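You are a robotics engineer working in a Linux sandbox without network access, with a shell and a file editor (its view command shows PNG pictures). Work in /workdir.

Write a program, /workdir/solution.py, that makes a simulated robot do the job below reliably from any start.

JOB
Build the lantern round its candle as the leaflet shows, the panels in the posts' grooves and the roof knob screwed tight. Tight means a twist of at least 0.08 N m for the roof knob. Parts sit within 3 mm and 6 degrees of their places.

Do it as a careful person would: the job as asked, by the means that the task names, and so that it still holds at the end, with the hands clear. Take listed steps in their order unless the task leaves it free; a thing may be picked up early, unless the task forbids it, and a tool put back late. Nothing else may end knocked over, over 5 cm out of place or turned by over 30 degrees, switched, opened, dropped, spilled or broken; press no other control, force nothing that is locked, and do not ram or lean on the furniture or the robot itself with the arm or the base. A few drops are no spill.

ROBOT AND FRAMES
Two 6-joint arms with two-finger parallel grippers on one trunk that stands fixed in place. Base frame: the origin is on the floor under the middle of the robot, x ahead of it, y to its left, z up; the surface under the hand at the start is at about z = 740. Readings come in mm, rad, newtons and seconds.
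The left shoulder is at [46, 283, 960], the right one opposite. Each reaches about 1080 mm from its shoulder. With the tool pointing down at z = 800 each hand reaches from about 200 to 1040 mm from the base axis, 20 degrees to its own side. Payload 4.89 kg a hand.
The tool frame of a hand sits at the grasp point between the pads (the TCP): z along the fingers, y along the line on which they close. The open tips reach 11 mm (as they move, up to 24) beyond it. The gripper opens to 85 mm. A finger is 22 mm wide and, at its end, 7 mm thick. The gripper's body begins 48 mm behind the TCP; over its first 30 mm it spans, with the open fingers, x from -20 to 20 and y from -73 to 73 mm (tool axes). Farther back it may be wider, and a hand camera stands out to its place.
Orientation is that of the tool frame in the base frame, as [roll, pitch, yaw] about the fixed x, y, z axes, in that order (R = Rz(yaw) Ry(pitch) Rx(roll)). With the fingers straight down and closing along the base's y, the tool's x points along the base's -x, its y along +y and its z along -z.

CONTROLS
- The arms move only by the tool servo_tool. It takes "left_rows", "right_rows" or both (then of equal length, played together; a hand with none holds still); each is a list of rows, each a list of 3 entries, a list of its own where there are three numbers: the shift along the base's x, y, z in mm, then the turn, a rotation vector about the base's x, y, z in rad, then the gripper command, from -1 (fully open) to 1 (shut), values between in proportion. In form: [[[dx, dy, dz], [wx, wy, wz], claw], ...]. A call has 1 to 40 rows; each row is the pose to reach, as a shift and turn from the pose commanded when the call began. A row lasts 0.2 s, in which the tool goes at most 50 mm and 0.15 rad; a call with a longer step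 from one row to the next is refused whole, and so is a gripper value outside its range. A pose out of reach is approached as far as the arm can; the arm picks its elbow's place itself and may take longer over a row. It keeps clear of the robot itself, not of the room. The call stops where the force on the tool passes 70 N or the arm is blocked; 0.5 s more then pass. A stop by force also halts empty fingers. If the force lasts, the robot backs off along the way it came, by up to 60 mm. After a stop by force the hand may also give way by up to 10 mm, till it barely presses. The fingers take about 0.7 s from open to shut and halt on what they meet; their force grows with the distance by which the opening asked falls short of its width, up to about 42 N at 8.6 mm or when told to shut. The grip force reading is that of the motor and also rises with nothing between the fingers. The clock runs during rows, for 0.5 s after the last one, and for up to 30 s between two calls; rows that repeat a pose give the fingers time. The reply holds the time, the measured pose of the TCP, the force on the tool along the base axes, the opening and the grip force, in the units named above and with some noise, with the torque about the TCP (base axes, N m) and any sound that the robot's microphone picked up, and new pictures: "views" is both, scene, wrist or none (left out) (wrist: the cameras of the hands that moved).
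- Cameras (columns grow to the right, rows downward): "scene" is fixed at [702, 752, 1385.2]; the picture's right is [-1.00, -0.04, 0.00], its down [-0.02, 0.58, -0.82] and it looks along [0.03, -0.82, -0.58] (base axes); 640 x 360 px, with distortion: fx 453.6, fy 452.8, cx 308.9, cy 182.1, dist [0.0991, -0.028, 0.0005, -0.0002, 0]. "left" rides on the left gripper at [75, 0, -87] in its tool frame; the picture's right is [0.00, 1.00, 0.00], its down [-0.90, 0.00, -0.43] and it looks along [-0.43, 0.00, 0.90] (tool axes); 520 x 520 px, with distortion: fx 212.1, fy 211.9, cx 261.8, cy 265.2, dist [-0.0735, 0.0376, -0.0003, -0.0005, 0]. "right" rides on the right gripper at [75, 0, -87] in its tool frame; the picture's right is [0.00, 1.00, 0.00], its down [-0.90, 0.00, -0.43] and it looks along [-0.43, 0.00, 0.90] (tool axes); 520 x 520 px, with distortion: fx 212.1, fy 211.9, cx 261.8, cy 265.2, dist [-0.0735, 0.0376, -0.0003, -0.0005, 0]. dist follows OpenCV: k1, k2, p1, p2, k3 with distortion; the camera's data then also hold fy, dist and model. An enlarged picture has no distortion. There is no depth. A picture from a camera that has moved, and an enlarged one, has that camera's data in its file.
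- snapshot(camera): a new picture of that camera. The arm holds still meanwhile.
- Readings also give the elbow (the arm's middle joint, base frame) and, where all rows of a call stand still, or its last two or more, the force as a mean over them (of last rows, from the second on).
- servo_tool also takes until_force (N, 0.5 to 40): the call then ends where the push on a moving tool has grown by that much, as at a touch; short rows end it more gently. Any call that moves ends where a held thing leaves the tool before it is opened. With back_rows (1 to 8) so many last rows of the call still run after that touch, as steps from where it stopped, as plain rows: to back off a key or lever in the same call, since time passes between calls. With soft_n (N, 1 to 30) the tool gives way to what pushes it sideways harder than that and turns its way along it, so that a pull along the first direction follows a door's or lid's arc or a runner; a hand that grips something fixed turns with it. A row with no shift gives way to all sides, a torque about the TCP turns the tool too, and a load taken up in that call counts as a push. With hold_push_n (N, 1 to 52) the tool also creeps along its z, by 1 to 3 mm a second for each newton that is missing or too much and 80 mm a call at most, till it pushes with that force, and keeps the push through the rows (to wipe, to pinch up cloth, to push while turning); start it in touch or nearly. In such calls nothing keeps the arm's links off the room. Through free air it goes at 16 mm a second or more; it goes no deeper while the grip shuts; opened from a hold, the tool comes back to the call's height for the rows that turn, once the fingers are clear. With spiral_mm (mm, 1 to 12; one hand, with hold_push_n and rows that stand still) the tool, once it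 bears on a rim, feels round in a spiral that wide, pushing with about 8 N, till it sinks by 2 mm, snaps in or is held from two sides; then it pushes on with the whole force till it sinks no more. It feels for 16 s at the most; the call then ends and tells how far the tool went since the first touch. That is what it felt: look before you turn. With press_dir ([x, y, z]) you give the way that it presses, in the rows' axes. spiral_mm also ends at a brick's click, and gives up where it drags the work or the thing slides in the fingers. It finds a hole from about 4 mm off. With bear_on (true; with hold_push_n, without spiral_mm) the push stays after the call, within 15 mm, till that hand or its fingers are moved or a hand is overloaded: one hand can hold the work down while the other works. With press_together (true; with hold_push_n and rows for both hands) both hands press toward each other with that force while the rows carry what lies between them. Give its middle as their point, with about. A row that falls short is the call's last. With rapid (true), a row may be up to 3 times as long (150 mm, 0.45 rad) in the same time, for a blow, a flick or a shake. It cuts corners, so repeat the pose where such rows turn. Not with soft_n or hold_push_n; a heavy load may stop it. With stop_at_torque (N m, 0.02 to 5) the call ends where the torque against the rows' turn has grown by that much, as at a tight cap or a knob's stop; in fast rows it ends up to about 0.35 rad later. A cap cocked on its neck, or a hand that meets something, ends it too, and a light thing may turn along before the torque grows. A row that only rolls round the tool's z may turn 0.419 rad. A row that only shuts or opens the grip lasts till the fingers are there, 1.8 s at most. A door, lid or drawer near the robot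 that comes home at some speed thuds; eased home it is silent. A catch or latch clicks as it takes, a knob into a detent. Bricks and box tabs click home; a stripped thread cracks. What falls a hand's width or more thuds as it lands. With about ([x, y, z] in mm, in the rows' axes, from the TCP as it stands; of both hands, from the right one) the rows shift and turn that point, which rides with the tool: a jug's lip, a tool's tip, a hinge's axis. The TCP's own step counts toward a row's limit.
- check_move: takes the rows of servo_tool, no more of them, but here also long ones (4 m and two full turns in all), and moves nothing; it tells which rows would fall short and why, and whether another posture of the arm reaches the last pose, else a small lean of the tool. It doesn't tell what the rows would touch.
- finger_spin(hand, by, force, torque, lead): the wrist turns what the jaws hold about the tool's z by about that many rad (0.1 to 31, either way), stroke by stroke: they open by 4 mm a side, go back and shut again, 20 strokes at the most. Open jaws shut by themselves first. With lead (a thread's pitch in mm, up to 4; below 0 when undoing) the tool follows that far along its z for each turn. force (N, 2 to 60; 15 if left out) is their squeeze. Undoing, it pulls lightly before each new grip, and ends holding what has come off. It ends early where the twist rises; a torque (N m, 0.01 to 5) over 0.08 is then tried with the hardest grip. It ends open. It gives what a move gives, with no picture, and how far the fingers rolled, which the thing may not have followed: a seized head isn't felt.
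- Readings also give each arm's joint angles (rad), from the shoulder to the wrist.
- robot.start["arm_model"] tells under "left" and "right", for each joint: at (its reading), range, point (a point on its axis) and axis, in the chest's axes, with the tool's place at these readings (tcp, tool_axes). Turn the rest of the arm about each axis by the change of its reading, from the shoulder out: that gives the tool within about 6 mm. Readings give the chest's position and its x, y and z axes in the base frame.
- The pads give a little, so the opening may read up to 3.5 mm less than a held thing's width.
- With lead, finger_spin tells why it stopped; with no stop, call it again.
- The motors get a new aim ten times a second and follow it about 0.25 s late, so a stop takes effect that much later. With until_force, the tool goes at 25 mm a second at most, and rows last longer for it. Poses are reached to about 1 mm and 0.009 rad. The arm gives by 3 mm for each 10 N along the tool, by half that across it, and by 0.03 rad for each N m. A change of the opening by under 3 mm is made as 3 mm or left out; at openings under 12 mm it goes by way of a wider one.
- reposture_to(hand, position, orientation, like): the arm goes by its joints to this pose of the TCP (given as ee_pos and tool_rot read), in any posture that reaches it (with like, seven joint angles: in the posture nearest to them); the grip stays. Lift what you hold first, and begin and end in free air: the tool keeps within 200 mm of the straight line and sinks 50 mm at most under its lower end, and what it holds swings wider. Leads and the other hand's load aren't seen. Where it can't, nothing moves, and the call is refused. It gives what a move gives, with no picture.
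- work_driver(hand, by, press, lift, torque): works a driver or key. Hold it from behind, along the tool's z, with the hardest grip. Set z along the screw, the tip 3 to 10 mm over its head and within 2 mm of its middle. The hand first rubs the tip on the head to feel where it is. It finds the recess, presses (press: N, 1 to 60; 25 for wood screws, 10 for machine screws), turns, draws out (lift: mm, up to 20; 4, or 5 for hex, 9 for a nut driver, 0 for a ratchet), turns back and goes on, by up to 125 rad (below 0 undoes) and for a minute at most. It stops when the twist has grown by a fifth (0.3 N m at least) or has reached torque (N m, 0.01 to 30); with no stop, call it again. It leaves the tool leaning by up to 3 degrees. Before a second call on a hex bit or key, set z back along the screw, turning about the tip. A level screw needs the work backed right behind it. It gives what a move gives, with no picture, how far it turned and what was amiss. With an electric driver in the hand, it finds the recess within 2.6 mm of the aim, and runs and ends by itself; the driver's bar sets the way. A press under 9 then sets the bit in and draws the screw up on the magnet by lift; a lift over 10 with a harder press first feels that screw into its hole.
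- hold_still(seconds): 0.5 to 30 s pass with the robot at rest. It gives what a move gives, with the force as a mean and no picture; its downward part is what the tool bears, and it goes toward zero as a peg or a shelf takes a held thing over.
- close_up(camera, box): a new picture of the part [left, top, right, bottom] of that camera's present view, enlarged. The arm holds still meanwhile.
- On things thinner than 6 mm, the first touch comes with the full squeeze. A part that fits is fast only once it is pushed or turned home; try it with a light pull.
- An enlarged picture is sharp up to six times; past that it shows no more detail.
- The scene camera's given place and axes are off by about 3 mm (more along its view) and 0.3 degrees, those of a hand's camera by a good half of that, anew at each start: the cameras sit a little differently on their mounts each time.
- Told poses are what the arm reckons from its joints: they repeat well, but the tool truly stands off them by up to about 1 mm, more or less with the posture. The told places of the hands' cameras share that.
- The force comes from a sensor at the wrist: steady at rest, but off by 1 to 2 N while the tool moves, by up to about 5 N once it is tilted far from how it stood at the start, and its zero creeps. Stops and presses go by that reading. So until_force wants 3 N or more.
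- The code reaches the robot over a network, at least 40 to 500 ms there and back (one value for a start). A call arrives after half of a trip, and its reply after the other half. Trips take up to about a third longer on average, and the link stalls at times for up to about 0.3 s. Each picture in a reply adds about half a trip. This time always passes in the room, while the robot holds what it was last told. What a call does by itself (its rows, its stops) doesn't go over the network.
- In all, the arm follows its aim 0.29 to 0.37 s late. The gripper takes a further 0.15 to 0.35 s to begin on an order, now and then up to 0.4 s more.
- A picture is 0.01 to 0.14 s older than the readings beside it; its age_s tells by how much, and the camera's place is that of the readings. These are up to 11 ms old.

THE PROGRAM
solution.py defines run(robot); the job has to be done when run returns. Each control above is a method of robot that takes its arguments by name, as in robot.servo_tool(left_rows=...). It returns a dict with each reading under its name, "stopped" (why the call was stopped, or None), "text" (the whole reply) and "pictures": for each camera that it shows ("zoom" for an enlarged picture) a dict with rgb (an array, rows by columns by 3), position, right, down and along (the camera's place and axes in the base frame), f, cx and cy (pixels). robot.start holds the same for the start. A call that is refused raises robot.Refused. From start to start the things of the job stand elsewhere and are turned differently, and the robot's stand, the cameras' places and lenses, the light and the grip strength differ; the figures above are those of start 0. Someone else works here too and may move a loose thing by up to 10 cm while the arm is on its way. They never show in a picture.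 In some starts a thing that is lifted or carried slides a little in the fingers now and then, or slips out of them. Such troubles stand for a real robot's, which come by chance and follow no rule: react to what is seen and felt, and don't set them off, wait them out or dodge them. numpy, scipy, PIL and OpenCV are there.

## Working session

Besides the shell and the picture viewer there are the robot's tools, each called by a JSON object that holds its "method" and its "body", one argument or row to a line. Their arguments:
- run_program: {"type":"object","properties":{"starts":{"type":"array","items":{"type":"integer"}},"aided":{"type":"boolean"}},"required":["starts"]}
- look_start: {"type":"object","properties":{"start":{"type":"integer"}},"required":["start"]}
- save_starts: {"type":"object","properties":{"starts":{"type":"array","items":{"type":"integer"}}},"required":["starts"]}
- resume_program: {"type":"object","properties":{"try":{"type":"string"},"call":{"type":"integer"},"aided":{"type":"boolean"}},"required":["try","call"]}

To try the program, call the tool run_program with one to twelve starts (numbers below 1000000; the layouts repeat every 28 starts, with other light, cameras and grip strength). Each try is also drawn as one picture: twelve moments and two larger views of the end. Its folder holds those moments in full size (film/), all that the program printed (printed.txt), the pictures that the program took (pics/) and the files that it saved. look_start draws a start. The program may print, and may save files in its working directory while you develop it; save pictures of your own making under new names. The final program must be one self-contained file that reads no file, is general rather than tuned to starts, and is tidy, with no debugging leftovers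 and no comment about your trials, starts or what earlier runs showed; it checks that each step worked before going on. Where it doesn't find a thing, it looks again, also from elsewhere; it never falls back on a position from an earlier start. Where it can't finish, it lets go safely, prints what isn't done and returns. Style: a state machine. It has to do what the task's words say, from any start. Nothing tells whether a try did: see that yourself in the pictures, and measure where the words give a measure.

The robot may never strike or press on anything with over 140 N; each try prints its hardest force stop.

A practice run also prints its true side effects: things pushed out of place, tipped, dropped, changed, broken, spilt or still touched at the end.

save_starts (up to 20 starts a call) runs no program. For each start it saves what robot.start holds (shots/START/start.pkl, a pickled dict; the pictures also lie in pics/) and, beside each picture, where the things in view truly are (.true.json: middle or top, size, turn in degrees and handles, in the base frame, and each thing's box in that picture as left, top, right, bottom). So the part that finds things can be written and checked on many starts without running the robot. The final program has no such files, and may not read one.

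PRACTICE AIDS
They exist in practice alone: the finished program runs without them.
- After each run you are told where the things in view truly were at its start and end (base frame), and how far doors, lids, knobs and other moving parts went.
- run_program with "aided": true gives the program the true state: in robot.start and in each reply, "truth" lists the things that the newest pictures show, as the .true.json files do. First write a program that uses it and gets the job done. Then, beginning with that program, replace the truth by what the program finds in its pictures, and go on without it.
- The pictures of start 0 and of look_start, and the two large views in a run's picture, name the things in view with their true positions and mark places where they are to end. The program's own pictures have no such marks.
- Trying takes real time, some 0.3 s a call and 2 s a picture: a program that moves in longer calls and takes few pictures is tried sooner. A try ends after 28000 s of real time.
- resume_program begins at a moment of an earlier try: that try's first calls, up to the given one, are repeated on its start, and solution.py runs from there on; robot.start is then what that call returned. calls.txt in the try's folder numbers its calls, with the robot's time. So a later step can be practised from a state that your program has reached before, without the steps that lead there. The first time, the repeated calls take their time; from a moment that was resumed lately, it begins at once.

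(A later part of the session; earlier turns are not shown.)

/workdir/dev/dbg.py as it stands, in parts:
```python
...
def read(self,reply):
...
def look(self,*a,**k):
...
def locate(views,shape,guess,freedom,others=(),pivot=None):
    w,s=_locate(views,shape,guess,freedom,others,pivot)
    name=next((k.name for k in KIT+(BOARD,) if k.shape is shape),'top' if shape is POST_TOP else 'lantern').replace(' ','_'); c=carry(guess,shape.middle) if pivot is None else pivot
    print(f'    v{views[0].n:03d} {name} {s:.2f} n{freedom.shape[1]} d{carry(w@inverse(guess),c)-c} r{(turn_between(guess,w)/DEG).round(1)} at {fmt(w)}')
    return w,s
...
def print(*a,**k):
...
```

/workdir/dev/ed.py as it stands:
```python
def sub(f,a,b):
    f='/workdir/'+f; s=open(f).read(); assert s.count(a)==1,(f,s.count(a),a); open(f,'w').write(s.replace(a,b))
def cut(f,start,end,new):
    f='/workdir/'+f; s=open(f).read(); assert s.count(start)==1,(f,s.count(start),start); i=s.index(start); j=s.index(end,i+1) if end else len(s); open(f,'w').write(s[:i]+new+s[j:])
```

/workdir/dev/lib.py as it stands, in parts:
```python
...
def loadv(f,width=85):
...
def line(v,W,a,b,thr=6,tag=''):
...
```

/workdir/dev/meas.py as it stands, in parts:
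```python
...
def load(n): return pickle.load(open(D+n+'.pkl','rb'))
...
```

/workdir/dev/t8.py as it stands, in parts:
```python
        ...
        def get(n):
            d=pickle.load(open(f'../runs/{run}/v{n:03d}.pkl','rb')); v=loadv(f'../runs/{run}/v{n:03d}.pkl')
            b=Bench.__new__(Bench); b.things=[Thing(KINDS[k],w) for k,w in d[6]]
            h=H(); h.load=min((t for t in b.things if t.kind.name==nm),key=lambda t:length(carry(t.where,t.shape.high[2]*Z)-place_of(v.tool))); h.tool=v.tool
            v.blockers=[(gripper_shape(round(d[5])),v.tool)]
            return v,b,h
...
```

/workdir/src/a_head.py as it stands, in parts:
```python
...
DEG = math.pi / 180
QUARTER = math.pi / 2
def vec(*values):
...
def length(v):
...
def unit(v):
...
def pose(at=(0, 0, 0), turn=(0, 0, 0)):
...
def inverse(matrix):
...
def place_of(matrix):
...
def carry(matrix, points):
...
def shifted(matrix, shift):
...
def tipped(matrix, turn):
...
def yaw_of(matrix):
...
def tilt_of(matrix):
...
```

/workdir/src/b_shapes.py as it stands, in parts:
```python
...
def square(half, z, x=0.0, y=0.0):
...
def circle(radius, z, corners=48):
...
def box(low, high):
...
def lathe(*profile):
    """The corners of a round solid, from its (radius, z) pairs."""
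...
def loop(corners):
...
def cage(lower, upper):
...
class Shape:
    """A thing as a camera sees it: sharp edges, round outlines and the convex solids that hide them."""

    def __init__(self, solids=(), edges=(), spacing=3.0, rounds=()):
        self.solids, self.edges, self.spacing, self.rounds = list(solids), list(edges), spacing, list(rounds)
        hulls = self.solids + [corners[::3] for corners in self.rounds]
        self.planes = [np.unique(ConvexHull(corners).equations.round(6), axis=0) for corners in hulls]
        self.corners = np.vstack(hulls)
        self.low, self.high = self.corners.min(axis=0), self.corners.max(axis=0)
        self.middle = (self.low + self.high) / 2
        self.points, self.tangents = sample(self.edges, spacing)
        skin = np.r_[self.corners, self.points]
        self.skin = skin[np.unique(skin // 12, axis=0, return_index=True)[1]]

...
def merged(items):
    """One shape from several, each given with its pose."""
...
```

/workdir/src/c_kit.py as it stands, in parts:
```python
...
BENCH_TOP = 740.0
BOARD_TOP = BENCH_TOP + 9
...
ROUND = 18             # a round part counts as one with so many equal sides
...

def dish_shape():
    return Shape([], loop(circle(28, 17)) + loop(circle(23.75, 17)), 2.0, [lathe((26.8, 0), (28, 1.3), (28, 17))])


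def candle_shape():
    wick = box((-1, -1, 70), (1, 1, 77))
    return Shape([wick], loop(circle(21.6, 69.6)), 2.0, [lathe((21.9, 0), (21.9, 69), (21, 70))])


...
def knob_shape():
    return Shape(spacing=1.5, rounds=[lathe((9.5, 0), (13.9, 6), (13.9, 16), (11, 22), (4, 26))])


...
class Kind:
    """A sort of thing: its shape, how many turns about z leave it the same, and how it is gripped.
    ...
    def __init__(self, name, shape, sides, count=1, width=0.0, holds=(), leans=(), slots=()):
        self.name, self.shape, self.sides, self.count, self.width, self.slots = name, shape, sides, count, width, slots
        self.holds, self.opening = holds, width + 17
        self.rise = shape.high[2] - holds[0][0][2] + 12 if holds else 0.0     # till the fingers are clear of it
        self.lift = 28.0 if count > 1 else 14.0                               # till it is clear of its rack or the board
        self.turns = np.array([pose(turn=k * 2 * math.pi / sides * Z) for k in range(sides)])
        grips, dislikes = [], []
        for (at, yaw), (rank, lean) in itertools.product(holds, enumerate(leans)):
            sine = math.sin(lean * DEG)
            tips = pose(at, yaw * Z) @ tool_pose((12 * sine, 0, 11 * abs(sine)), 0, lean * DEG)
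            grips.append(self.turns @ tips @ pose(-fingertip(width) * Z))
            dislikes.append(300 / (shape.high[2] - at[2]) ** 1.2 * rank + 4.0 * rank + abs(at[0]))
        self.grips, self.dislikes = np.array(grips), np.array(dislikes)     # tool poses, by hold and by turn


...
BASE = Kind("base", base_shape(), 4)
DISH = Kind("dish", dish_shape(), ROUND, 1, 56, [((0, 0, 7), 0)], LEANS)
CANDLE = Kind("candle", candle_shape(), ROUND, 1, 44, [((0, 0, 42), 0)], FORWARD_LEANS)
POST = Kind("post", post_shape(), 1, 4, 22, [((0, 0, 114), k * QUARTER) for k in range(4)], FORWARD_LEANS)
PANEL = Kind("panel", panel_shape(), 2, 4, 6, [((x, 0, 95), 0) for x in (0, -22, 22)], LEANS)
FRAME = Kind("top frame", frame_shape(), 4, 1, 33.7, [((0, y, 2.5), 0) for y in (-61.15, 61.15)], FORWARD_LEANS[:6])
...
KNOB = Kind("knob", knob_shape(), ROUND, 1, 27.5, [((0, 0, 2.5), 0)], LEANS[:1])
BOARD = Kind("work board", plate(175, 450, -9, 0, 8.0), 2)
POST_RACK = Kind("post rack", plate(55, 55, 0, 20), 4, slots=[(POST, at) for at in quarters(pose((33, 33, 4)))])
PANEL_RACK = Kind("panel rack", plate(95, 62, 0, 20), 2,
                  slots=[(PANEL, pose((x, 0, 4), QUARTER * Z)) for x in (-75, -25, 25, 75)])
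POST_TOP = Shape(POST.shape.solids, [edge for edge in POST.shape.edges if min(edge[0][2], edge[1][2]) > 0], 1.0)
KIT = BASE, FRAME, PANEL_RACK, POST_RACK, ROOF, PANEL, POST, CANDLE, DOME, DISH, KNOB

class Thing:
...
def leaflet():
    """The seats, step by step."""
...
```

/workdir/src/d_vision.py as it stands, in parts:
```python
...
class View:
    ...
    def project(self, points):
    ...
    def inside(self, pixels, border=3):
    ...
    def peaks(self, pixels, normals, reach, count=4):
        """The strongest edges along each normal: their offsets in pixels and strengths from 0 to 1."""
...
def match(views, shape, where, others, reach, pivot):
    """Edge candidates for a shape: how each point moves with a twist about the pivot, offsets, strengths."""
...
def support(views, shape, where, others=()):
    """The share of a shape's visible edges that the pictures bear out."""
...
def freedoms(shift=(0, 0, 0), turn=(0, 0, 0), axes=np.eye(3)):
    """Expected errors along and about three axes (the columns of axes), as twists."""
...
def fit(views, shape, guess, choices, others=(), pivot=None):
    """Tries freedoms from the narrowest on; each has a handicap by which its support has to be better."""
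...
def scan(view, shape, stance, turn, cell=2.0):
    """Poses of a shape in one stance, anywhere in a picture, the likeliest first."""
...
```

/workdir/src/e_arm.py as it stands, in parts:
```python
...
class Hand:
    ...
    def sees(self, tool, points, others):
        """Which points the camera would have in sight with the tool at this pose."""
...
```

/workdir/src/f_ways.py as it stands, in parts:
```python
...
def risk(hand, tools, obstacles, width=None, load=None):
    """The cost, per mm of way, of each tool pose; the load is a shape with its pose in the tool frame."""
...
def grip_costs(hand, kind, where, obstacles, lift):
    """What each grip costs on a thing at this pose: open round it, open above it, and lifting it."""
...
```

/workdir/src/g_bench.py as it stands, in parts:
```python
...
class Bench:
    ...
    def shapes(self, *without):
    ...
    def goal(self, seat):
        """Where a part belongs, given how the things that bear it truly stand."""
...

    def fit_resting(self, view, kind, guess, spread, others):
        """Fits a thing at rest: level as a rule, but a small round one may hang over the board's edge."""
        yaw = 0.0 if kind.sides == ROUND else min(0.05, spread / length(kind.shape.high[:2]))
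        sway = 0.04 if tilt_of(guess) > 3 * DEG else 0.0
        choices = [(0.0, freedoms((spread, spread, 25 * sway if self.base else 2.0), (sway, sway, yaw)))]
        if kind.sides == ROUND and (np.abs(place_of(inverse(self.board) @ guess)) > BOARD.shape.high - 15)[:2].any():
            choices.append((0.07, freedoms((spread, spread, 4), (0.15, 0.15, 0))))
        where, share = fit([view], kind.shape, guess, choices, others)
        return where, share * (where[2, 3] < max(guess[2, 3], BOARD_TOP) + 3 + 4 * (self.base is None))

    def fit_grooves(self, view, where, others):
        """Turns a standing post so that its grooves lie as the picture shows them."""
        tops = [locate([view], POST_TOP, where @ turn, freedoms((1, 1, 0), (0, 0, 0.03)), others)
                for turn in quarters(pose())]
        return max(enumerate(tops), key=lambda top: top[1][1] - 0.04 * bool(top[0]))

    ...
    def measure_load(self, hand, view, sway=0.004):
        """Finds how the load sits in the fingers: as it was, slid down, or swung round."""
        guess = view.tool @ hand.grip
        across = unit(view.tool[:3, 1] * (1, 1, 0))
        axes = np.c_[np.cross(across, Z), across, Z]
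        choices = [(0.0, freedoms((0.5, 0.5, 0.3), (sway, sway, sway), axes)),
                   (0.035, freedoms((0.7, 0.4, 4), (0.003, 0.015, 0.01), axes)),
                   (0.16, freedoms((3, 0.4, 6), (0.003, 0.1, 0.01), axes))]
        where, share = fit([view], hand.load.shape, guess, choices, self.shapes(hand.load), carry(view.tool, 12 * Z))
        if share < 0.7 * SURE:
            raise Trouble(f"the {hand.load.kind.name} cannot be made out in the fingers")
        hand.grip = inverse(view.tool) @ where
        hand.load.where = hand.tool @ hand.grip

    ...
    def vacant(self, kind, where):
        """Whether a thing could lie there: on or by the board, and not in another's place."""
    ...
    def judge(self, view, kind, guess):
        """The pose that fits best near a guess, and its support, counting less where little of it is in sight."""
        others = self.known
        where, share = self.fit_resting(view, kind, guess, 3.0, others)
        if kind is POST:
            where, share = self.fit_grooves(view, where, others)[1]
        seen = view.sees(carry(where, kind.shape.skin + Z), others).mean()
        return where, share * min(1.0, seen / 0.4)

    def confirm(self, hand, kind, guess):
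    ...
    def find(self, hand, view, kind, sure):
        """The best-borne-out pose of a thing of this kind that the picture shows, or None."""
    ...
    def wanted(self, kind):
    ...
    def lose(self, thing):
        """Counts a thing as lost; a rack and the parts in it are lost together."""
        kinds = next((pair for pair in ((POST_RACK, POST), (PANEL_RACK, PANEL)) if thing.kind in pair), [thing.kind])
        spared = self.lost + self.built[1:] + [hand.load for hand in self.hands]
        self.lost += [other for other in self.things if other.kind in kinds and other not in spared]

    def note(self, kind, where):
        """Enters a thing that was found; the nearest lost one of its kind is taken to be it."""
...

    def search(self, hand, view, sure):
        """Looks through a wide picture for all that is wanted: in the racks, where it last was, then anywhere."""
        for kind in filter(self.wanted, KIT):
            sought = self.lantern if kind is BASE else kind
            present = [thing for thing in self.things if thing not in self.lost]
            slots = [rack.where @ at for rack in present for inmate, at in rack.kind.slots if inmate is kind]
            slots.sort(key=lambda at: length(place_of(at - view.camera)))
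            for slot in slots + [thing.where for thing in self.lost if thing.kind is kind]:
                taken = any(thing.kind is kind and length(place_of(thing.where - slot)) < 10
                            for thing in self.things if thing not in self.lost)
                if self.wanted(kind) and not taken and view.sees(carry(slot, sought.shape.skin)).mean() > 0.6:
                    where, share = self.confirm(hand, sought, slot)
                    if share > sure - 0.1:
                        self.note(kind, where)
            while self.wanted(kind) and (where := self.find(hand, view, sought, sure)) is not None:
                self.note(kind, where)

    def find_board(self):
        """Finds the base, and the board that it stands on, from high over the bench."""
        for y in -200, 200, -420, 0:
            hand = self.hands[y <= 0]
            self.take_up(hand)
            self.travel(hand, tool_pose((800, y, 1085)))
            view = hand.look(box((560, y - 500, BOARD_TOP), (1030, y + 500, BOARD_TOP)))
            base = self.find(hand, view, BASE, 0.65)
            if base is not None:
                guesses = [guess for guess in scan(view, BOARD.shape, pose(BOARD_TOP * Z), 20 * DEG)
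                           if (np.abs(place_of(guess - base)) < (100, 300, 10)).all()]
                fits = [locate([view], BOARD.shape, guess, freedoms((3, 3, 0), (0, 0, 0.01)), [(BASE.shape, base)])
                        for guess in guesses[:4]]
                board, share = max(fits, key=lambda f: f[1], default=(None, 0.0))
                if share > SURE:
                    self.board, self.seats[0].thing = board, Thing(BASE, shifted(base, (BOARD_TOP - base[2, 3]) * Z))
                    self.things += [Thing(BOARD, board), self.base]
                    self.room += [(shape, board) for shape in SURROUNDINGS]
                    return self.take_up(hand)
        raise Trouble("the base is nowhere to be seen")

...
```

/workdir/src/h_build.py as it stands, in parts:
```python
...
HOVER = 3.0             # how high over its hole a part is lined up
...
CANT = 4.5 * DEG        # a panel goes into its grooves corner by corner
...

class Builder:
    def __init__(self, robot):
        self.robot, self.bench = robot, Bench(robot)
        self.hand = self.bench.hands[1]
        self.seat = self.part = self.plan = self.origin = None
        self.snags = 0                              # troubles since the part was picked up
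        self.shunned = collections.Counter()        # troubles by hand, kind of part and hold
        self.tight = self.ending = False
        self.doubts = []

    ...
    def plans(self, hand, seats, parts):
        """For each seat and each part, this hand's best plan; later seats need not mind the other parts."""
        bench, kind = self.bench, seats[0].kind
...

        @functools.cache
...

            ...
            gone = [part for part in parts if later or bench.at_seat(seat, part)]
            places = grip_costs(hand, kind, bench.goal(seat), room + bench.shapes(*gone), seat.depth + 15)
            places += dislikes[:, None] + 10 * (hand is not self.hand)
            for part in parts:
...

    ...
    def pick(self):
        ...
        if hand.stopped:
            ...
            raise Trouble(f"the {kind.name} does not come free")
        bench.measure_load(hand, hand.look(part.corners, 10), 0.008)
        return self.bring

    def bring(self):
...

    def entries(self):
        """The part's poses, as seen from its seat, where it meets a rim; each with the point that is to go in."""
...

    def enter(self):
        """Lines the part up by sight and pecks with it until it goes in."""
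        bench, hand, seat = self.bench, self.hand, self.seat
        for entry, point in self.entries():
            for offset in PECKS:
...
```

```bash
cd /workdir/runs; sed -n '1,/^====/p' 018_start66/log.txt | grep -E "post_rack|panel_rack" | cut -c1-150 | head -12; sed -n '1,/^====/p' 018_start66/log.txt | grep -E " post " | cut -c1-150 | head -12; cd ../dev; python3 - <<'E'
from lib import *
ims=[]
for n in 10,12,28,35,44,46:
    v=loadv(f'../runs/018_start70/v{n:03d}.pkl'); p,d=v.project(vec((954,-268,757))); s=v.f/d[0]*45
    print(n,p,d,place_of(v.camera),v.rgb.shape,f'{d[0]/v.f:.2f} mm/px')
    if v.inside(p)[0]: ims.append(cv2.resize(cv2.getRectSubPix(v.rgb.astype('u1'),(int(2*s),int(2*s)),tuple(p[0])),(300,300),interpolation=cv2.INTER_CUBIC))
cv2.imwrite('../pics/m1.png',np.hstack(ims)[...,::-1])
E
```

```text
    v011 panel_rack 0.81 n3 d[-0.76 -0.32  0.  ] r[0. 0. 0.] at [844.36 398.7  749.  ] y0.0 t[0. 0.]
    v011 panel_rack 0.69 n3 d[-0.79  0.8   0.  ] r[ 0.   0.  -0.1] at [850.33 431.82 749.  ] y89.9 t[0. 0.]
    v011 panel_rack 0.69 n3 d[-0.63  0.61  0.  ] r[0.  0.  0.1] at [886.49 241.63 749.  ] y-89.9 t[0. 0.]
    v011 panel_rack 0.68 n3 d[-0.63 -0.33  0.  ] r[0. 0. 0.] at [860.49 398.69 749.  ] y0.0 t[0. 0.]
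    v011 panel_rack 0.71 n3 d[ 2.24 -0.29  0.  ] r[ 0.  0. -0.] at [827.37 398.73 749.  ] y-0.0 t[0. 0.]
    v013 panel_rack 0.82 n3 d[0.41 0.34 0.  ] r[0. 0. 0.] at [844.77 399.03 749.  ] y0.1 t[0. 0.]
    v011 post_rack 0.77 n3 d[-0.72 -0.76  0.  ] r[ 0.   0.  -1.3] at [884.4  228.26 749.  ] y-0.0 t[0. 0.]
    v011 post_rack 0.73 n3 d[ 1.3  -0.65  0.  ] r[0.  0.  0.6] at [884.42 218.37 749.  ] y-0.7 t[0. 0.]
    v011 post_rack 0.64 n3 d[1.38 2.7  0.  ] r[ 0.   0.  -1.2] at [884.5  281.72 749.  ] y0.0 t[0. 0.]
    v011 post_rack 0.68 n3 d[ 0.54 -0.76  0.  ] r[ 0.   0.  -1.1] at [893.67 228.26 749.  ] y0.2 t[0. 0.]
    v011 post_rack 0.69 n3 d[0.13 0.85 0.  ] r[ 0.   0.  -0.9] at [893.25 281.87 749.  ] y0.4 t[0. 0.]
    v014 post_rack 0.72 n3 d[0.65 0.7  0.  ] r[0.  0.  0.1] at [885.05 228.96 749.  ] y0.1 t[0. 0.]
    v011 post 0.92 n3 d[0.91 0.49 0.  ] r[0.  0.  6.7] at [920.04 261.51 749.  ] y0.2 t[0. 0.]
    v011 post 0.26 n3 d[-0.84 -1.65  0.  ] r[0.  0.  6.4] at [700.28 219.37 749.  ] y-0.1 t[0. 0.]
    v011 post 0.94 n3 d[-0.05  0.19  0.  ] r[0.  0.  6.7] at [853.07 261.21 749.  ] y0.2 t[0. 0.]
    v011 post 0.79 n3 d[ 0.37 -2.13  0.  ] r[0.  0.  1.1] at [965.49 182.89 749.  ] y-18.1 t[0. 0.]
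    v011 post 0.58 n3 d[ 0.86 -1.04  0.  ] r[ 0.   0.  10.2] at [923.98 215.98 749.  ] y3.7 t[0. 0.]
    v021 post 0.75 n3 d[0.49 0.63 0.  ] r[0. 0. 0.] at [920.63 262.04 749.  ] y0.4 t[0. 0.]
    v011 post 0.26 n3 d[-0.84 -1.65  0.  ] r[0.  0.  6.4] at [700.28 219.37 749.  ] y-0.1 t[0. 0.]
    v011 post 0.94 n3 d[-0.05  0.19  0.  ] r[0.  0.  6.7] at [853.07 261.21 749.  ] y0.2 t[0. 0.]
    v011 post 0.79 n3 d[ 0.37 -2.13  0.  ] r[0.  0.  1.1] at [965.49 182.89 749.  ] y-18.1 t[0. 0.]
    v011 post 0.58 n3 d[ 0.86 -1.04  0.  ] r[ 0.   0.  10.2] at [923.98 215.98 749.  ] y3.7 t[0. 0.]
    v011 post 0.56 n3 d[0.18 1.48 0.  ] r[ 0.   0.  -6.9] at [815.31 268.49 749.  ] y-0.5 t[0. 0.]
        TRUE post [852.0, 263.0, 823.0] yaw -90.0 tilt 0 | off [-68.7   1.3   4. ] 0.1 mine tilt 0.0
10 [[-234.68 -295.67]] [344.38] [ 784.3   88.3 1075.8] (520, 520, 3) 0.47 mm/px
12 [[-641.46  805.95]] [477.06] [ 718.68  270.62 1173.31] (520, 520, 3) 0.52 mm/px
28 [[212.15 437.74]] [474.87] [ 721.63 -199.52 1171.94] (520, 520, 3) 1.46 mm/px
35 [[339.92 330.83]] [377.54] [ 827.7  -237.09 1124.57] (520, 520, 3) 1.02 mm/px
44 [[ 19.47 448.6 ]] [470.21] [ 698.41   34.07 1152.76] (520, 520, 3) 1.25 mm/px
46 [[296.81 272.4 ]] [470.31] [ 698.31   34.07 1152.76] (520, 520, 3) 0.39 mm/px
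```

View /workdir/pics/m1.png

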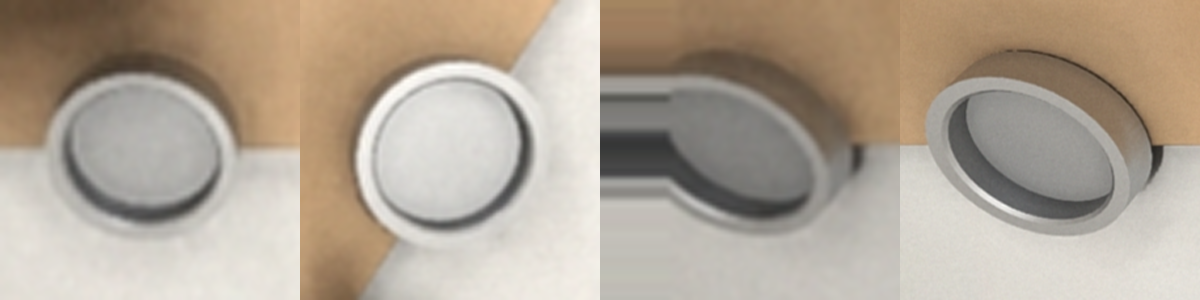

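```bash
cd /workdir/dev; cat > st1.py <<'E'
import sys,re,collections,glob,numpy as np
M=collections.defaultdict(list)
for run in sorted(sum([glob.glob('/workdir/runs/'+a) for a in sys.argv[1:]],[])):
    L=open(run+'/log.txt').read().split('\n'); st=None; tops=[]; groups=collections.OrderedDict(); 
    for l in L:
        if l.startswith('['): st=l.split()[-1]
        m=re.match(r'    v(\d+) (\S+) (\S+) n(\d) d\[(.*?)\] r\[(.*?)\]',l)
        if not m: continue
        if m[2]=='top':
            tops.append(float(m[3]))
            if len(tops)==4:
                t=sorted(tops); M[st].append((t[3],t[3]-t[2],tops[0]==t[3],run[-2:],m[1])); tops=[]
        if m[4] in '6' and st in('pick','bring','enter','lower'):
            groups.setdefault((m[1],m[2],st),[]).append((float(m[3]),np.array(m[5].split(),float),np.array(m[6].split(),float)))
    out=[]
    for k,g in groups.items():
        s,d,r=max(zip(g,(0,.035,.16)),key=lambda x:x[0][0]-x[1])[0]
        if abs(d[2])>1.5 or np.linalg.norm(r)>1.8: out.append(f'{k[1][:5]}.{k[2][0]}{k[0]}:{d[2]:.0f}/{np.linalg.norm(r):.0f}°')
    print(run[-2:],' '.join(out))
for st in 'sight','pick','release':
    a=M[st]; print(st,len(a),'best',np.percentile([x[0] for x in a],[0,10,50]).round(2),'margin',np.percentile([x[1] for x in a],[0,10,50]).round(2),'flips',[x[3:]+(round(x[1],2),) for x in a if not x[2]])
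E
python3 st1.py '018*'; python3 mont.py m1 3 400 ../runs/018_start66/v014.jpg ../runs/018_start69/v146.jpg ../runs/018_start63/v051.jpg
```

```text
60 post.p070:3/1°
63 
65 post.b059:-3/2° post.e060:-8/2° post.p075:-2/0° post.b084:-3/0° panel.b110:-4/1° top_f.b128:-7/1°
66 dish.b046:-4/4° post.b091:-9/0° post.p098:3/0°
67 post.p083:3/0° top_f.b128:-3/1°
69 dish.b038:-5/0° panel.b104:-2/0° knob.b146:1/11°
70 panel.p108:2/2° top_f.b137:-2/0° roof.p144:-15/0° knob.b178:1/11°
75 knob.b150:1/11°
81 dish.e044:1/2° dish.l045:-0/5° post.p087:3/0° post.p099:4/0°
82 post.p068:3/0° post.p085:3/0° knob.b155:1/10°
sight 48 best [0.49 0.9  0.96] margin [0.01 0.12 0.16] flips [('60', '083', 0.01)]
pick 41 best [0.57 0.79 0.96] margin [0.01 0.05 0.13] flips []
release 40 best [0.75 0.83 0.92] margin [0.04 0.08 0.11] flips []
```

View /workdir/pics/m1.png

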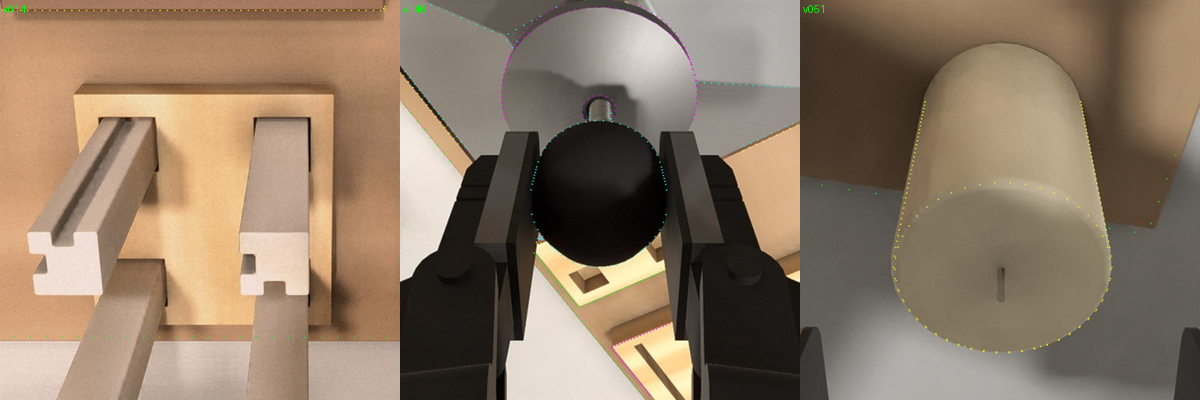

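```bash
cd /workdir/dev; cat > knobfit.py <<'E'
from lib import *
import re
views=[]
for run in sorted(glob.glob('../runs/018*')):
    st=None; seen=set()
    for l in open(run+'/log.txt'):
        if l.startswith('['): st=l.split()[-1]
        m=re.match(r'    v(\d+) knob (\S+) n2 .*at \[(.*?)\] y.* t\[(.*?)\]',l)
        if m and float(m[2])>.8 and m[1] not in seen and st in('sight','pick','survey'):
            seen.add(m[1]); v=loadv(f'{run}/v{m[1]}.pkl'); at=vec(*map(float,m[3].split()))
            if length(at-place_of(v.camera))/v.f<0.4: views.append((v,at))
print(len(views))
for v,at in views[:40:4]:
    e=place_of(v.camera)-at; print(round(length(e)),round(math.degrees(math.atan2(length(e[:2]),e[2]))),end='; ')
def outline(v,at):
    c=v.project(at[None]+13*Z); s=v.f/c[1][0]; ang=np.arange(72)*5*DEG; n=np.c_[np.cos(ang),np.sin(ang)]
    off,st=v.peaks(c[0]+n*13.5*s,n,int(3.5*s)); return c[0]+n*(13.5*s+off[:,:1]),n,st[:,0],s
O=[outline(*x) for x in views]
zs=vec(0,2,4,6,9,12,15,18,21,23,25,26)
def res(p):
    pts=lathe(*zip(p[:len(zs)],zs)); out=[]
    for k,((v,at),(P,n,st,s)) in enumerate(zip(views,O)):
        q=v.project(pts+at+np.r_[p[len(zs)+2*k:][:2],0])[0]; H=ConvexHull(q).equations
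        out.append((P@H[:,:2].T+H[:,2]).max(axis=1)/s*st)
    return np.r_[np.concatenate(out),0.02*np.diff(p[:len(zs)],2)]
r0=np.interp(zs,[0,6,16,22,26],[9.5,13.9,13.9,11,4])+vec(0,.1,.1,0,.1,.2,.1,.2,.1,.2,.1,0)
f=least_squares(res,np.r_[r0,np.zeros(2*len(views))],loss='cauchy',f_scale=.15,max_nfev=25,diff_step=None)
print(); print(np.c_[zs,r0,f.x[:len(zs)]].T, np.median(abs(res(np.r_[r0,np.zeros(2*len(views))]))),np.median(abs(f.fun)))
ims=[]
for v,at in sorted(views,key=lambda x:-length((place_of(x[0].camera)-x[1])[:2])/length(place_of(x[0].camera)-x[1]))[:4]:
    p,d=v.project(at[None]+13*Z); s=v.f/d[0]*20; ims.append(cv2.resize(cv2.getRectSubPix((255*(v.rgb/255)**.5).astype('u1'),(int(2*s),int(2*s)),tuple(p[0])),(250,250),interpolation=cv2.INTER_CUBIC))
cv2.imwrite('../pics/m1.png',np.hstack(ims)[...,::-1])
E
python3 knobfit.py
```

```text
29
432 9; 256 18; 455 22; 255 18; 166 27; 471 26; 255 18; 168 27; 
[[ 0.    2.    4.    6.    9.   12.   15.   18.   21.   23.   25.   26.  ]
 [ 9.5  11.07 12.53 13.9  14.   14.1  14.   13.13 11.58  9.45  5.85  4.  ]
 [ 9.64 10.97 12.27 13.49 13.73 13.96 13.86 13.55 11.65  9.25  6.69  4.05]] 0.13260488113287655 0.04665621795362419
```

View /workdir/pics/m1.png

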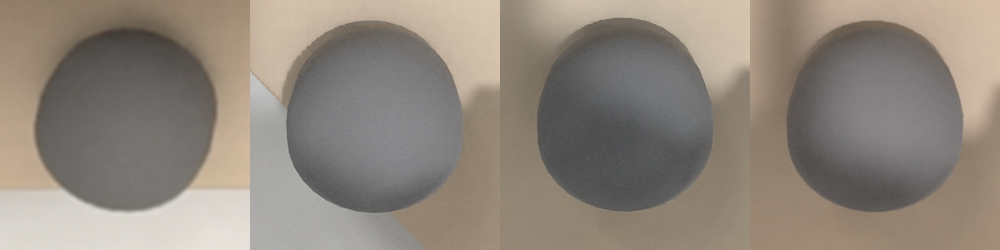

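```bash
cd /workdir/runs; awk '/^====/{c++} c==1' 018_start81/log.txt | sed -n '/\] pick/,$p' | grep -E "dish|feel|^\[|>>" | cut -c1-170 | head -36;  awk '/^====/{c++} c==1' 018_start66/log.txt | sed -n '/\] pick/,$p' | grep -E "dish|feel|^\[|>>" | cut -c1-170 | head -22; grep -E "feel|TRUE knob|\] (enter|lower)" 018_start67/log.txt | tail -14 | cut -c1-150
```

```text
[62 t148 r371] pick
    v040 dish 0.92 n5 d[-0.44  0.22  0.12] r[0.  0.2 0. ] at [ 960.1  -441.03  749.09] y0.1 t[19.5  0. ]
    v040 dish 0.92 n5 d[-0.44  0.22  0.13] r[ 0.   0.2 -0. ] at [ 960.1  -441.03  749.09] y0.1 t[19.5  0. ]
    v041 dish 0.83 n6 d[0.27 0.07 0.06] r[ 0.1 -0.7 -0. ] at [ 960.35 -440.75  763.37] y0.1 t[18.9 -0.1]
    v041 dish 0.84 n6 d[0.28 0.07 0.04] r[ 0.  -0.7 -0.1] at [ 960.37 -440.75  763.34] y-0.0 t[18.8 -0.1]
    v041 dish 0.83 n6 d[0.3  0.07 0.  ] r[ 0.  -0.7 -0.1] at [ 960.4  -440.75  763.3 ] y0.0 t[18.8 -0.1]
        TRUE dish [963.0, -441.0, 771.0] yaw 141.0 tilt 19 | off [-0.1 -0.1 -0.4] 0.0 mine tilt 19.2
[70 t160 r385] bring
    v042 dish 0.86 n6 d[ 0.08 -0.03 -0.08] r[ 0. -0.  0.] at [ 775.3  -164.54  793.6 ] y-0.0 t[-0.1  0.1]
    v042 dish 0.86 n6 d[ 0.1  -0.03 -0.09] r[ 0. -0.  0.] at [ 775.33 -164.54  793.58] y-0.0 t[-0.1  0.1]
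        TRUE dish [775.0, -165.0, 802.0] yaw 142.0 tilt 0 | off [-0.4 -0.5 -0.3] 0.0 mine tilt 0.2
[73 t166 r391] enter
    v043 dish 0.88 n6 d[-0.05  0.02  0.07] r[ 0. -0.  0.] at [ 775.45 -164.81  782.35] y-0.1 t[-0.1  0.1]
    v043 dish 0.88 n6 d[-0.07  0.02  0.08] r[-0. -0.  0.] at [ 775.42 -164.81  782.36] y-0.1 t[-0.1  0.1]
        TRUE dish [775.0, -165.0, 790.0] yaw 142.0 tilt 0 | off [-0.5 -0.2 -0.8] 0.0 mine tilt 0.2
      feel 9.5 STOP rel [0.   0.33 4.04] y0.1 t[-0.   0.1] F[-0.6 -1.3 -0.3] T[ 0.2  -0.05  0.01]
    v044 dish 0.88 n6 d[-0.83  0.02  0.58] r[-0.2 -2.4  0. ] at [ 776.32 -164.37  782.83] y-0.1 t[-2.4  0.3]
    v044 dish 0.90 n6 d[-0.37  0.    0.16] r[-0.2 -3.1 -0.1] at [ 777.02 -164.37  782.41] y-0.1 t[-3.2  0.3]
        TRUE dish [776.0, -164.0, 791.0] yaw 142.0 tilt 3 | off [ 0.   0.2 -0.3] 0.0 mine tilt 2.4
      feel 9.5 STOP rel [-0.79 -0.07  2.68] y0.1 t[-0.   0.1] F[-0.6 -0.7  1.1] T[0.14 0.01 0.01]
[81 t177 r404] lower
      feel 9.2 STOP rel [-0.89 -0.07  2.58] y0.1 t[-0.   0.1] F[-0.2 -0.9  0.7] T[0.14 0.04 0.01]
    v045 dish 0.57 n6 d[-1.38  0.4  -0.41] r[ 0.1 -0.6  0. ] at [ 774.16 -164.67  775.17] y-0.0 t[-0.6 -0. ]
    v045 dish 0.72 n6 d[ 0.42  0.05 -2.06] r[-0.1 -2.  -0.1] at [ 776.38 -165.1   773.46] y-0.1 t[-2.1  0.2]
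    v045 dish 0.98 n6 d[-0.12 -0.   -0.13] r[-0.3 -5.3 -0.3] at [ 776.85 -165.19  775.33] y-0.4 t[-5.4  0.4]
        TRUE dish [776.0, -165.0, 783.0] yaw 141.0 tilt 5 | off [-0.   0.1 -0.8] 0.0 mine tilt 5.3
      feel 11.3 STOP rel [0.19 0.15 0.02] y-0.2 t[-5.3  0.5] F[ 0.1 -1.2  1.2] T[ 0.12 -0.03  0.03]
[85 t183 r418] release
    v046 dish 0.97 n2 d[-1.02  0.12  0.  ] r[0. 0. 0.] at [ 775.4  -164.55  773.  ] y-0.1 t[0. 0.]
    v046 dish 0.97 n2 d[-1.02  0.12  0.  ] r[0. 0. 0.] at [ 775.4  -164.55  773.  ] y-0.1 t[0. 0.]
[88 t186 r424] choose
[88 t186 r424] choose
[64 t160 r386] pick
    v044 dish 0.93 n5 d[-0.06  0.07  0.26] r[-0.   0.1  0. ] at [ 964.48 -236.67  747.2 ] y20.1 t[16.3 -0. ]
    v045 dish 0.87 n6 d[0.36 0.11 0.22] r[ 0. -1. -0.] at [ 964.64 -236.4   760.46] y20.0 t[15.4  0. ]
    v045 dish 0.86 n6 d[0.35 0.1  0.22] r[ 0.2 -1.   0.3] at [ 964.64 -236.4   760.47] y20.4 t[15.4 -0.1]
        TRUE dish [968.0, -237.0, 768.0] yaw 145.0 tilt 16 | off [ 0.8 -0.7 -0.7] 0.0 mine tilt 15.6
[72 t172 r403] bring
    v046 dish 0.49 n6 d[-2.04  0.95 -0.85] r[ 0.  -0.1  0. ] at [771.64  36.56 793.29] y-0.3 t[-0.1  0. ]
    v046 dish 0.87 n6 d[ 0.59 -0.11 -4.38] r[-0.6 -4.4 -0.4] at [775.64  35.31 789.73] y-0.7 t[-4.4  0.6]
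    v046 dish 0.87 n6 d[ 0.73 -0.11 -4.5 ] r[-0.6 -4.5 -0.4] at [775.82  35.31 789.62] y-0.7 t[-4.5  0.6]
        TRUE dish [776.0, 35.0, 798.0] yaw 127.0 tilt 4 | off [ 1.  -0.3 -0.3] 0.0 mine tilt 4.5
[75 t179 r414] enter
      >> 181.2 ['stopped in row 2 (right hand): the held thing left the tool; the commanded pose is now the measured one']
Trouble: the dish has left the fingers
[76 t181 r417] recover
[76 t181 r417] release
    v047 dish 0.99 n2 d[-0.69  0.19 -0.  ] r[0. 0. 0.] at [773.42  35.84 773.  ] y-0.1 t[0. 0.]
    v047 dish 0.99 n2 d[-0.69  0.19 -0.  ] r[0. 0. 0.] at [773.42  35.84 773.  ] y-0.1 t[0. 0.]
        TRUE dish [775.0, 35.0, 781.0] yaw 130.0 tilt 0 | off [ 1.6 -0.8 -0.5] 0.0 mine tilt 0.0
[79 t185 r421] survey
[82 t188 r426] choose
[82 t188 r426] choose
      feel 9.5 free rel [ 0.64  0.14 17.53] y-0.4 t[0.2 0.1] F[0.1 0.3 0.5] T[-0.05  0.07  0.  ]
[427 t728 r1148] lower
      feel 11.5 free rel [0.54 0.14 6.03] y-0.4 t[0.2 0.1] F[0.4 0.5 0.5] T[-0.07  0.11  0.  ]
      feel 12.5 STOP rel [0.34 0.04 0.03] y-0.3 t[0.2 0.1] F[0.9 0.4 1.5] T[-0.08  0.16  0.  ]
        TRUE knob [851.0, -318.0, 777.0] yaw 11.0 tilt 0 | off [0.2 0.9 0.5] 0.0 mine tilt 0.1
        TRUE knob [774.0, 34.0, 1020.0] yaw 112.0 tilt 0 | off [ 0.2 -0.7  1. ] 0.0 mine tilt 0.3
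[449 t761 r1186] enter
        TRUE knob [774.0, 34.0, 1007.0] yaw 111.0 tilt 0 | off [-0.   0.1  0. ] 0.0 mine tilt 0.4
      feel 9.5 STOP rel [-0.05 -0.02  2.45] y-0.5 t[0.1 0.2] F[0.7 0.3 0.9] T[-0.02  0.12  0.03]
        TRUE knob [774.0, 34.0, 1008.0] yaw 112.0 tilt 0 | off [0.1 0.  0.7] 0.0 mine tilt 0.2
      feel 9.5 STOP rel [-0.33  0.03  1.91] y-0.3 t[ 0.1 -0.3] F[0.4 0.7 1.1] T[-0.01 -0.01  0.03]
      feel 9.5 STOP rel [ 0.32  0.27 -0.27] y-0.2 t[ 0.1 -0.1] F[0.3 0.3 1.3] T[-0.04  0.01  0.03]
[463 t781 r1220] lower
      feel 6.5 STOP rel [ 0.24  0.31 -0.27] y-0.2 t[ 0.1 -0.2] F[0.7 0.1 1.3] T[-0.01  0.05  0.02]
```

```bash
cd /workdir/dev; python3 - <<'E'
from lib import *
v=loadv('../runs/018_start66/v047.pkl'); d=pickle.load(open('../runs/018_start66/v047.pkl','rb')); W=[w for k,w in d[6] if k=='dish'][0]
e=carry(inverse(W),place_of(v.camera)); print(e); u=unit(e*(1,1,0))
for z in 5.5,17: line(v,W@pose(turn=math.atan2(u[1],u[0])*Z),(-32,0,z),(32,0,z),tag=f'z{z}'); line(v,W@pose(turn=math.atan2(u[1],u[0])*Z),(-6,-32,z),(-6,32,z),tag=f'z{z}')
v=loadv('../runs/018_start63/v051.pkl'); d=pickle.load(open('../runs/018_start63/v051.pkl','rb')); W=[w for k,w in d[6] if k=='candle'][0]
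e=carry(inverse(W),place_of(v.camera)); print(e); u=unit(e*(1,1,0))
for z in 0,1.3,70: line(v,W@pose(turn=math.atan2(u[1],u[0])*Z),(-26,0,z),(26,0,z),thr=2,tag=f'z{z}')
E
python3 - <<'E'
from ed import *
sub('src/b_shapes.py','''    def __init__(self, solids=(), edges=(), spacing=3.0, rounds=()):
        self.solids, self.edges, self.spacing, self.rounds = list(solids), list(edges), spacing, list(rounds)
        hulls = self.solids + [corners[::3] for corners in self.rounds]
''','''    def __init__(self, solids=(), edges=(), spacing=3.0, rounds=(), hollow=False):
        self.solids, self.edges, self.spacing, self.rounds = list(solids), list(edges), spacing, list(rounds)
        hulls = self.solids + [corners[::3] for corners in self.rounds if not hollow]
''')
cut('src/c_kit.py','def dish_shape','def candle_shape','''def dish_shape():
    rings = [loop(circle(radius, z, 12)) for radius in (24.6, 28) for z in (0, 17)]
    solids = [np.vstack(wall) for wall in zip(*rings)] + [lathe((26, 0), (26, 5.5))[::4]]
    edges = loop(circle(28, 17)) + loop(circle(23.75, 17)) + loop(circle(23.6, 5.5))
    return Shape(solids, edges, 2.0, [lathe((26.8, 0), (28, 1.3), (28, 17))], hollow=True)


''')
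sub('src/c_kit.py','lathe((21.9, 0), (21.9, 69), (21, 70))','lathe((20.7, 0), (21.9, 1.3), (21.9, 69), (21, 70))')
sub('src/c_kit.py','lathe((9.5, 0), (13.9, 6), (13.9, 16), (11, 22), (4, 26))','lathe((9.6, 0), (13.5, 6), (14, 13), (13.55, 18), (9.3, 23), (4, 26))')
sub('src/c_kit.py','[((0, 0, 42), 0)]','[((0, 0, 37), 0)]')
sub('src/c_kit.py','[((0, 0, 114), k * QUARTER)','[((0, 0, 108), k * QUARTER)')
sub('src/c_kit.py','[((x, 0, 95), 0)','[((x, 0, 89), 0)')
sub('src/c_kit.py','''KIT = BASE,''','''PLAIN_POST = Shape([box((-11, -11, 0), (11, 11, 140))], cage(square(11, 0), square(11, 140)))
RACKS = {POST: POST_RACK, PANEL: PANEL_RACK}
KIT = BASE,''')
# planning with the true entry poses
cut('src/h_build.py','    def entries(self):','    def enter(self):','')
sub('src/h_build.py','''class Builder:
''','''def entries(seat, grip):
    """The part's poses, as seen from its seat, where it meets a rim; each with the point that is to go in."""
    if seat.kind is not PANEL:
        return [(pose(seat.depth * Z), np.zeros(3))]
    far = -np.sign(grip[0, 0])      # the end that is turned away from the camera goes first
    corners = [side * 51.5 * X for side in (far, -far)]
    return [(pose(corner * 49.7 / 51.5 + seat.depth * Z, far * CANT * Y) @ pose(-corner), corner) for corner in corners]


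class Builder:
''')
sub('src/h_build.py','for entry, point in self.entries():','for entry, point in entries(seat, inverse(hand.grip)):')
sub('src/h_build.py','''            places = grip_costs(hand, kind, bench.goal(seat), room + bench.shapes(*gone), seat.depth + 15)
''','''            goal, obstacles = bench.goal(seat), room + bench.shapes(*gone)
            places = grip_costs(hand, kind, goal, obstacles, seat.depth + 15)
            tools = [shifted(goal, HOVER * Z) @ entries(seat, grip)[0][0] @ grip for grip in kind.grips.reshape(-1, 4, 4)]
            places += 6 * risk(hand, np.array(tools), obstacles, kind.width).reshape(places.shape)
''')
sub('src/h_build.py','''        bench.measure_load(hand, hand.look(part.corners, 10), 0.008)
        return self.bring
''','''        lifted = part.where
        bench.measure_load(hand, hand.look(part.corners, 10), 0.008)
        slide = (lifted - part.where)[2, 3]
        return self.bring if slide < 0.4 * kind.grasp else self.put_back
''')
sub('src/c_kit.py','''        self.holds, self.opening = holds, width + 17
        self.rise = shape.high[2] - holds[0][0][2] + 12 if holds else 0.0     # till the fingers are clear of it
        self.lift = 28.0 if count > 1 else 14.0                               # till it is clear of its rack or the board
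''','''        self.opening = width + 17
        self.grasp = shape.high[2] - holds[0][0][2] if holds else 0.0       # how far the fingers reach down it
        self.rise = self.grasp + 12                                         # till they are clear of it
        self.lift = 28.0 if count > 1 else 14.0                             # till it is clear of its rack or the board
''')
sub('src/c_kit.py','300 / (shape.high[2] - at[2]) ** 1.2 * rank + 4.0 * rank + abs(at[0])','(4 + 300 / self.grasp ** 1.2) * rank + abs(at[0])')
# load: no tilt for the knob
cut('src/g_bench.py','        choices = [(0.0, freedoms((0.5, 0.5, 0.3)','        where, share = fit([view], hand.load','''        turning = hand.load.kind is not KNOB        # a ball shows no tilt, and has no leverage to take one
        choices = [(0.0, freedoms((0.5, 0.5, 0.3), turning * vec(sway, sway, sway), axes)),
                   (0.035, freedoms((0.7, 0.4, 4), turning * vec(0.003, 0.015, 0.01), axes)),
                   (0.16, freedoms((3, 0.4, 8), turning * vec(0.003, 0.1, 0.01), axes))]
''')
cut('src/g_bench.py','    def fit_resting(','    def fit_grooves','''    def rests(self, kind, guess):
        """How a thing may rest near a guess: level as a rule, but a round one may hang over the board's edge."""
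        if kind.sides != ROUND or guess[2, 3] > BOARD_TOP + 10:
            return [guess]
        level = pose(carry(guess, kind.shape.middle) * (1, 1, 0) + BOARD_TOP * Z, yaw_of(guess) * Z)
        at, radius = place_of(inverse(self.board) @ level)[:2], kind.shape.high[0]
        over, axis = max(zip(np.abs(at) - BOARD.shape.high[:2], range(2)))
        rests = [level] if over < 8 else []
        if -8 < over < radius:
            out, beyond = self.board[:3, axis] * np.sign(at[axis]), max(over - 2, 0)
            tilt = math.asin(9 / (radius + beyond))
            foot = shifted(level, -(kind.shape.middle[2] * out + beyond * Z) * math.sin(tilt))
            rests.append(tipped(foot, tilt * np.cross(Z, out)))
        if over > radius - 8:
            rests.append(shifted(level, (BENCH_TOP - BOARD_TOP) * Z))
        return rests

    def fit_resting(self, view, kind, guess, spread, others):
        """The best-borne-out pose of a thing at rest near a guess, with its support."""
        yaw = 0.0 if kind.sides == ROUND else min(0.05, spread / length(kind.shape.high[:2]))
        fits = []
        for rest in self.rests(kind, guess):
            sway = 0.025 * (tilt_of(rest) > 3 * DEG)
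            freedom = freedoms((spread, spread, 25 * sway if self.base else 2.0), (sway, sway, yaw))
            fits.append(locate([view], kind.shape, rest, freedom, others))
        return max(fits, key=lambda found: found[1] - 0.15 * tilt_of(found[0]))

''')
sub('src/g_bench.py','''        where, share = self.fit_resting(view, kind, guess, 3.0, others)
        if kind is POST''','''        where, share = self.fit_resting(view, kind, guess, 5.0 if kind.sides == ROUND else 3.0, others)
        if kind is POST''')
sub('src/g_bench.py','''        kinds = next((pair for pair in ((POST_RACK, POST), (PANEL_RACK, PANEL)) if thing.kind in pair), [thing.kind])
''','''        kinds = next((pair for pair in RACKS.items() if thing.kind in pair), [thing.kind])
''')
cut('src/g_bench.py','    def search(self, hand, view, sure):','    def find_board','''    def taken(self, kind, where, *without):
        return any(thing.kind is kind and length(place_of(thing.where - where)) < 10
                   for thing in self.things if thing not in without)

    def sought(self, kind):
        """A thing as it is looked for: the base with what is built on it, a rack with the parts in it."""
        if kind is BASE:
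            return self.lantern
        racks = [thing for thing in self.things if thing.kind is kind]
        stock = [(PLAIN_POST if inmate is POST else inmate.shape, at) for inmate, at in kind.slots
                 if not racks or self.taken(inmate, racks[0].where @ at)]
        return Kind(kind.name, merged([(kind.shape, pose())] + stock), kind.sides) if stock else kind

    def search(self, hand, view, sure):
        """Looks through a wide picture for all that is wanted: in the racks, where it last was, then anywhere."""
        for kind in filter(self.wanted, KIT):
            if kind in RACKS and self.wanted(RACKS[kind]):
                continue
            sought = self.sought(kind)
            slots = [rack.where @ at for rack in self.things for inmate, at in rack.kind.slots if inmate is kind]
            slots.sort(key=lambda at: length(place_of(at - view.camera)))
            for slot in slots + [thing.where for thing in self.lost if thing.kind is kind]:
                if self.wanted(kind) and not self.taken(kind, slot, *self.lost):
                    if view.sees(carry(slot, sought.shape.skin)).mean() > 0.6:
                        where, share = self.confirm(hand, sought, slot)
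                        if share > sure - 0.1:
                            self.note(kind, where)
            while self.wanted(kind) and (where := self.find(hand, view, sought, sure)) is not None:
                self.note(kind, where)

''')
sub('dev/dbg.py',"'top' if shape is POST_TOP else 'lantern')","'top' if shape is POST_TOP else 'lantern' if shape.high[0]>80 and shape.high[1]>80 else 'stocked')")
E
cat > t10.py <<'E'
# offline search test on the survey pictures of earlier runs
from lib import *
import re,lib
KINDS={k.name:k for k in KIT+(BOARD,)}
for run in sorted(sum([glob.glob('/workdir/runs/'+a) for a in sys.argv[2:]],[])):
    L=open(run+'/log.txt').read(); S=L[L.index('] survey'):L.index('====')]
    last=int(re.findall(r'v(\d+) ',S)[-1]); T=[Thing(KINDS[k],w) for k,w in pickle.load(open(f'{run}/v{last:03d}.pkl','rb'))[6]]
    first=int(re.findall(r'v(\d+) ',S)[0]); out=collections.defaultdict(list)
    for n in range(first,last+1):
        v=loadv(f'{run}/v{n:03d}.pkl')
        if v.f>480 or abs(v.centre-260).max()>150: continue
        for kind in [KINDS[k.replace('_',' ')] for k in sys.argv[1].split(',')]:
            b=Bench.__new__(Bench); b.lost=[]; b.board=T[0].where; b.steps=leaflet(); b.seats=sum(b.steps,[]); b.seats[0].thing=T[1]
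            b.things=T[:2]+[t for t in T[2:] if KIT.index(t.kind)<KIT.index(kind)]
            true=[t for t in T if t.kind is kind]; true=true[0].where if true else shifted(T[1].where,(110,195,0))
            k=b.sought(kind); turn={ROUND:0.0,2:math.pi}.get(k.sides,QUARTER)
            G=list(itertools.islice((g for g in scan(v,k.shape,pose(BOARD_TOP*Z),turn) if b.vacant(k,g)),5))
            F=[b.judge(v,k,g) for g in G]; ok=[length(place_of(w-true)[:2])<6 for w,s in F]
            vis=v.sees(carry(true,k.shape.skin)).mean()
            out[kind.name].append((f'{max([s for (w,s),o in zip(F,ok) if o],default=0):.2f}#{ok.index(True) if any(ok) else "-"}' if vis>.6 else '  -   ')+f'/{max([s for (w,s),o in zip(F,ok) if not o],default=0):.2f}')
    print(run[-2:],' | '.join(k[:6]+' '+' '.join(o) for k,o in out.items()),flush=True)
E
(python3 t10.py post_rack,panel_rack,dish '018_start6*' > /tmp/a.txt 2>&1 &); python3 t10.py post_rack,panel_rack,dish '018_start[78]*'; sleep 10; cat /tmp/a.txt
```

```text
[-99.24  -0.98 130.15]
z5.5 x -18.10(7) 0.70(8) 15.40(38) 16.00(64) 20.60(200) 27.55(48) 28.15(66)
z5.5 y -30.45(211) -25.75(109) -24.30(107) -21.90(109) 13.65(9) 21.85(30) 22.90(10) 24.30(111) 25.70(12) 30.50(217)
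z17 x -30.05(12) -27.85(85) -23.70(9) -21.10(110) -7.30(8) 9.80(8) 23.15(39) 23.70(67) 27.85(211)
z17 y -27.25(97) -22.95(85) -21.05(125) -17.45(7) -14.15(53) -12.35(29) 4.85(9) 13.50(8) 14.25(26) 21.05(152) 22.90(29) 27.30(65) 31.00(8)
[-91.5    0.18 185.38]
z0 x -25.70(9) -22.80(18) -18.55(11) -10.35(3) -7.00(2) 6.05(4) 9.05(4) 10.20(4) 12.70(3) 16.85(5) 19.35(5) 21.75(71) 22.55(20)
z1.3 x -24.95(10) -22.00(18) -17.75(11) -9.65(3) -6.30(2) 6.65(4) 9.60(4) 10.80(4) 13.25(3) 17.35(5) 19.85(5) 22.25(71) 23.05(20)
z70 x -21.00(35) -14.45(3) -11.30(3) -8.20(5) -6.80(37) -5.05(6) -0.50(22) 1.15(32) 2.10(91) 4.90(4) 5.90(4) 8.25(7) 14.70(3) 16.10(4) 18.50(14) 20.35(28) 23.00(16)
70 post r 0.90#0/0.52   -   /0.34   -   /0.24   -   /0.35 0.88#0/0.53   -   /0.31   -   /0.36   -   /0.40 | panel  0.82#0/0.59   -   /0.33 0.87#4/0.60   -   /0.37   -   /0.38   -   /0.30   -   /0.35   -   /0.39 | dish   -   /0.30 0.71#0/0.00   -   /0.36   -   /0.36   -   /0.35 0.86#0/0.23   -   /0.36   -   /0.10
75 
81 post r 0.84#0/0.49 | panel  0.82#0/0.59 | dish   -   /0.36
82 post r 0.85#0/0.49 | panel  0.82#0/0.60 | dish   -   /0.37
60 post r 0.85#0/0.54 | panel  0.83#0/0.64 | dish   -   /0.42
63 post r 0.83#0/0.55   -   /0.32   -   /0.26   -   /0.30 0.92#0/0.54   -   /0.30 | panel  0.78#0/0.60   -   /0.30 0.00#-/0.65   -   /0.29   -   /0.38   -   /0.29 | dish   -   /0.30 0.77#0/0.00   -   /0.33   -   /0.46   -   /0.29 0.79#0/0.22
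65 
66 post r 0.88#0/0.55 | panel  0.84#0/0.61 | dish   -   /0.41
67 post r 0.85#0/0.39 | panel  0.79#0/0.57 | dish   -   /0.31
69 
```

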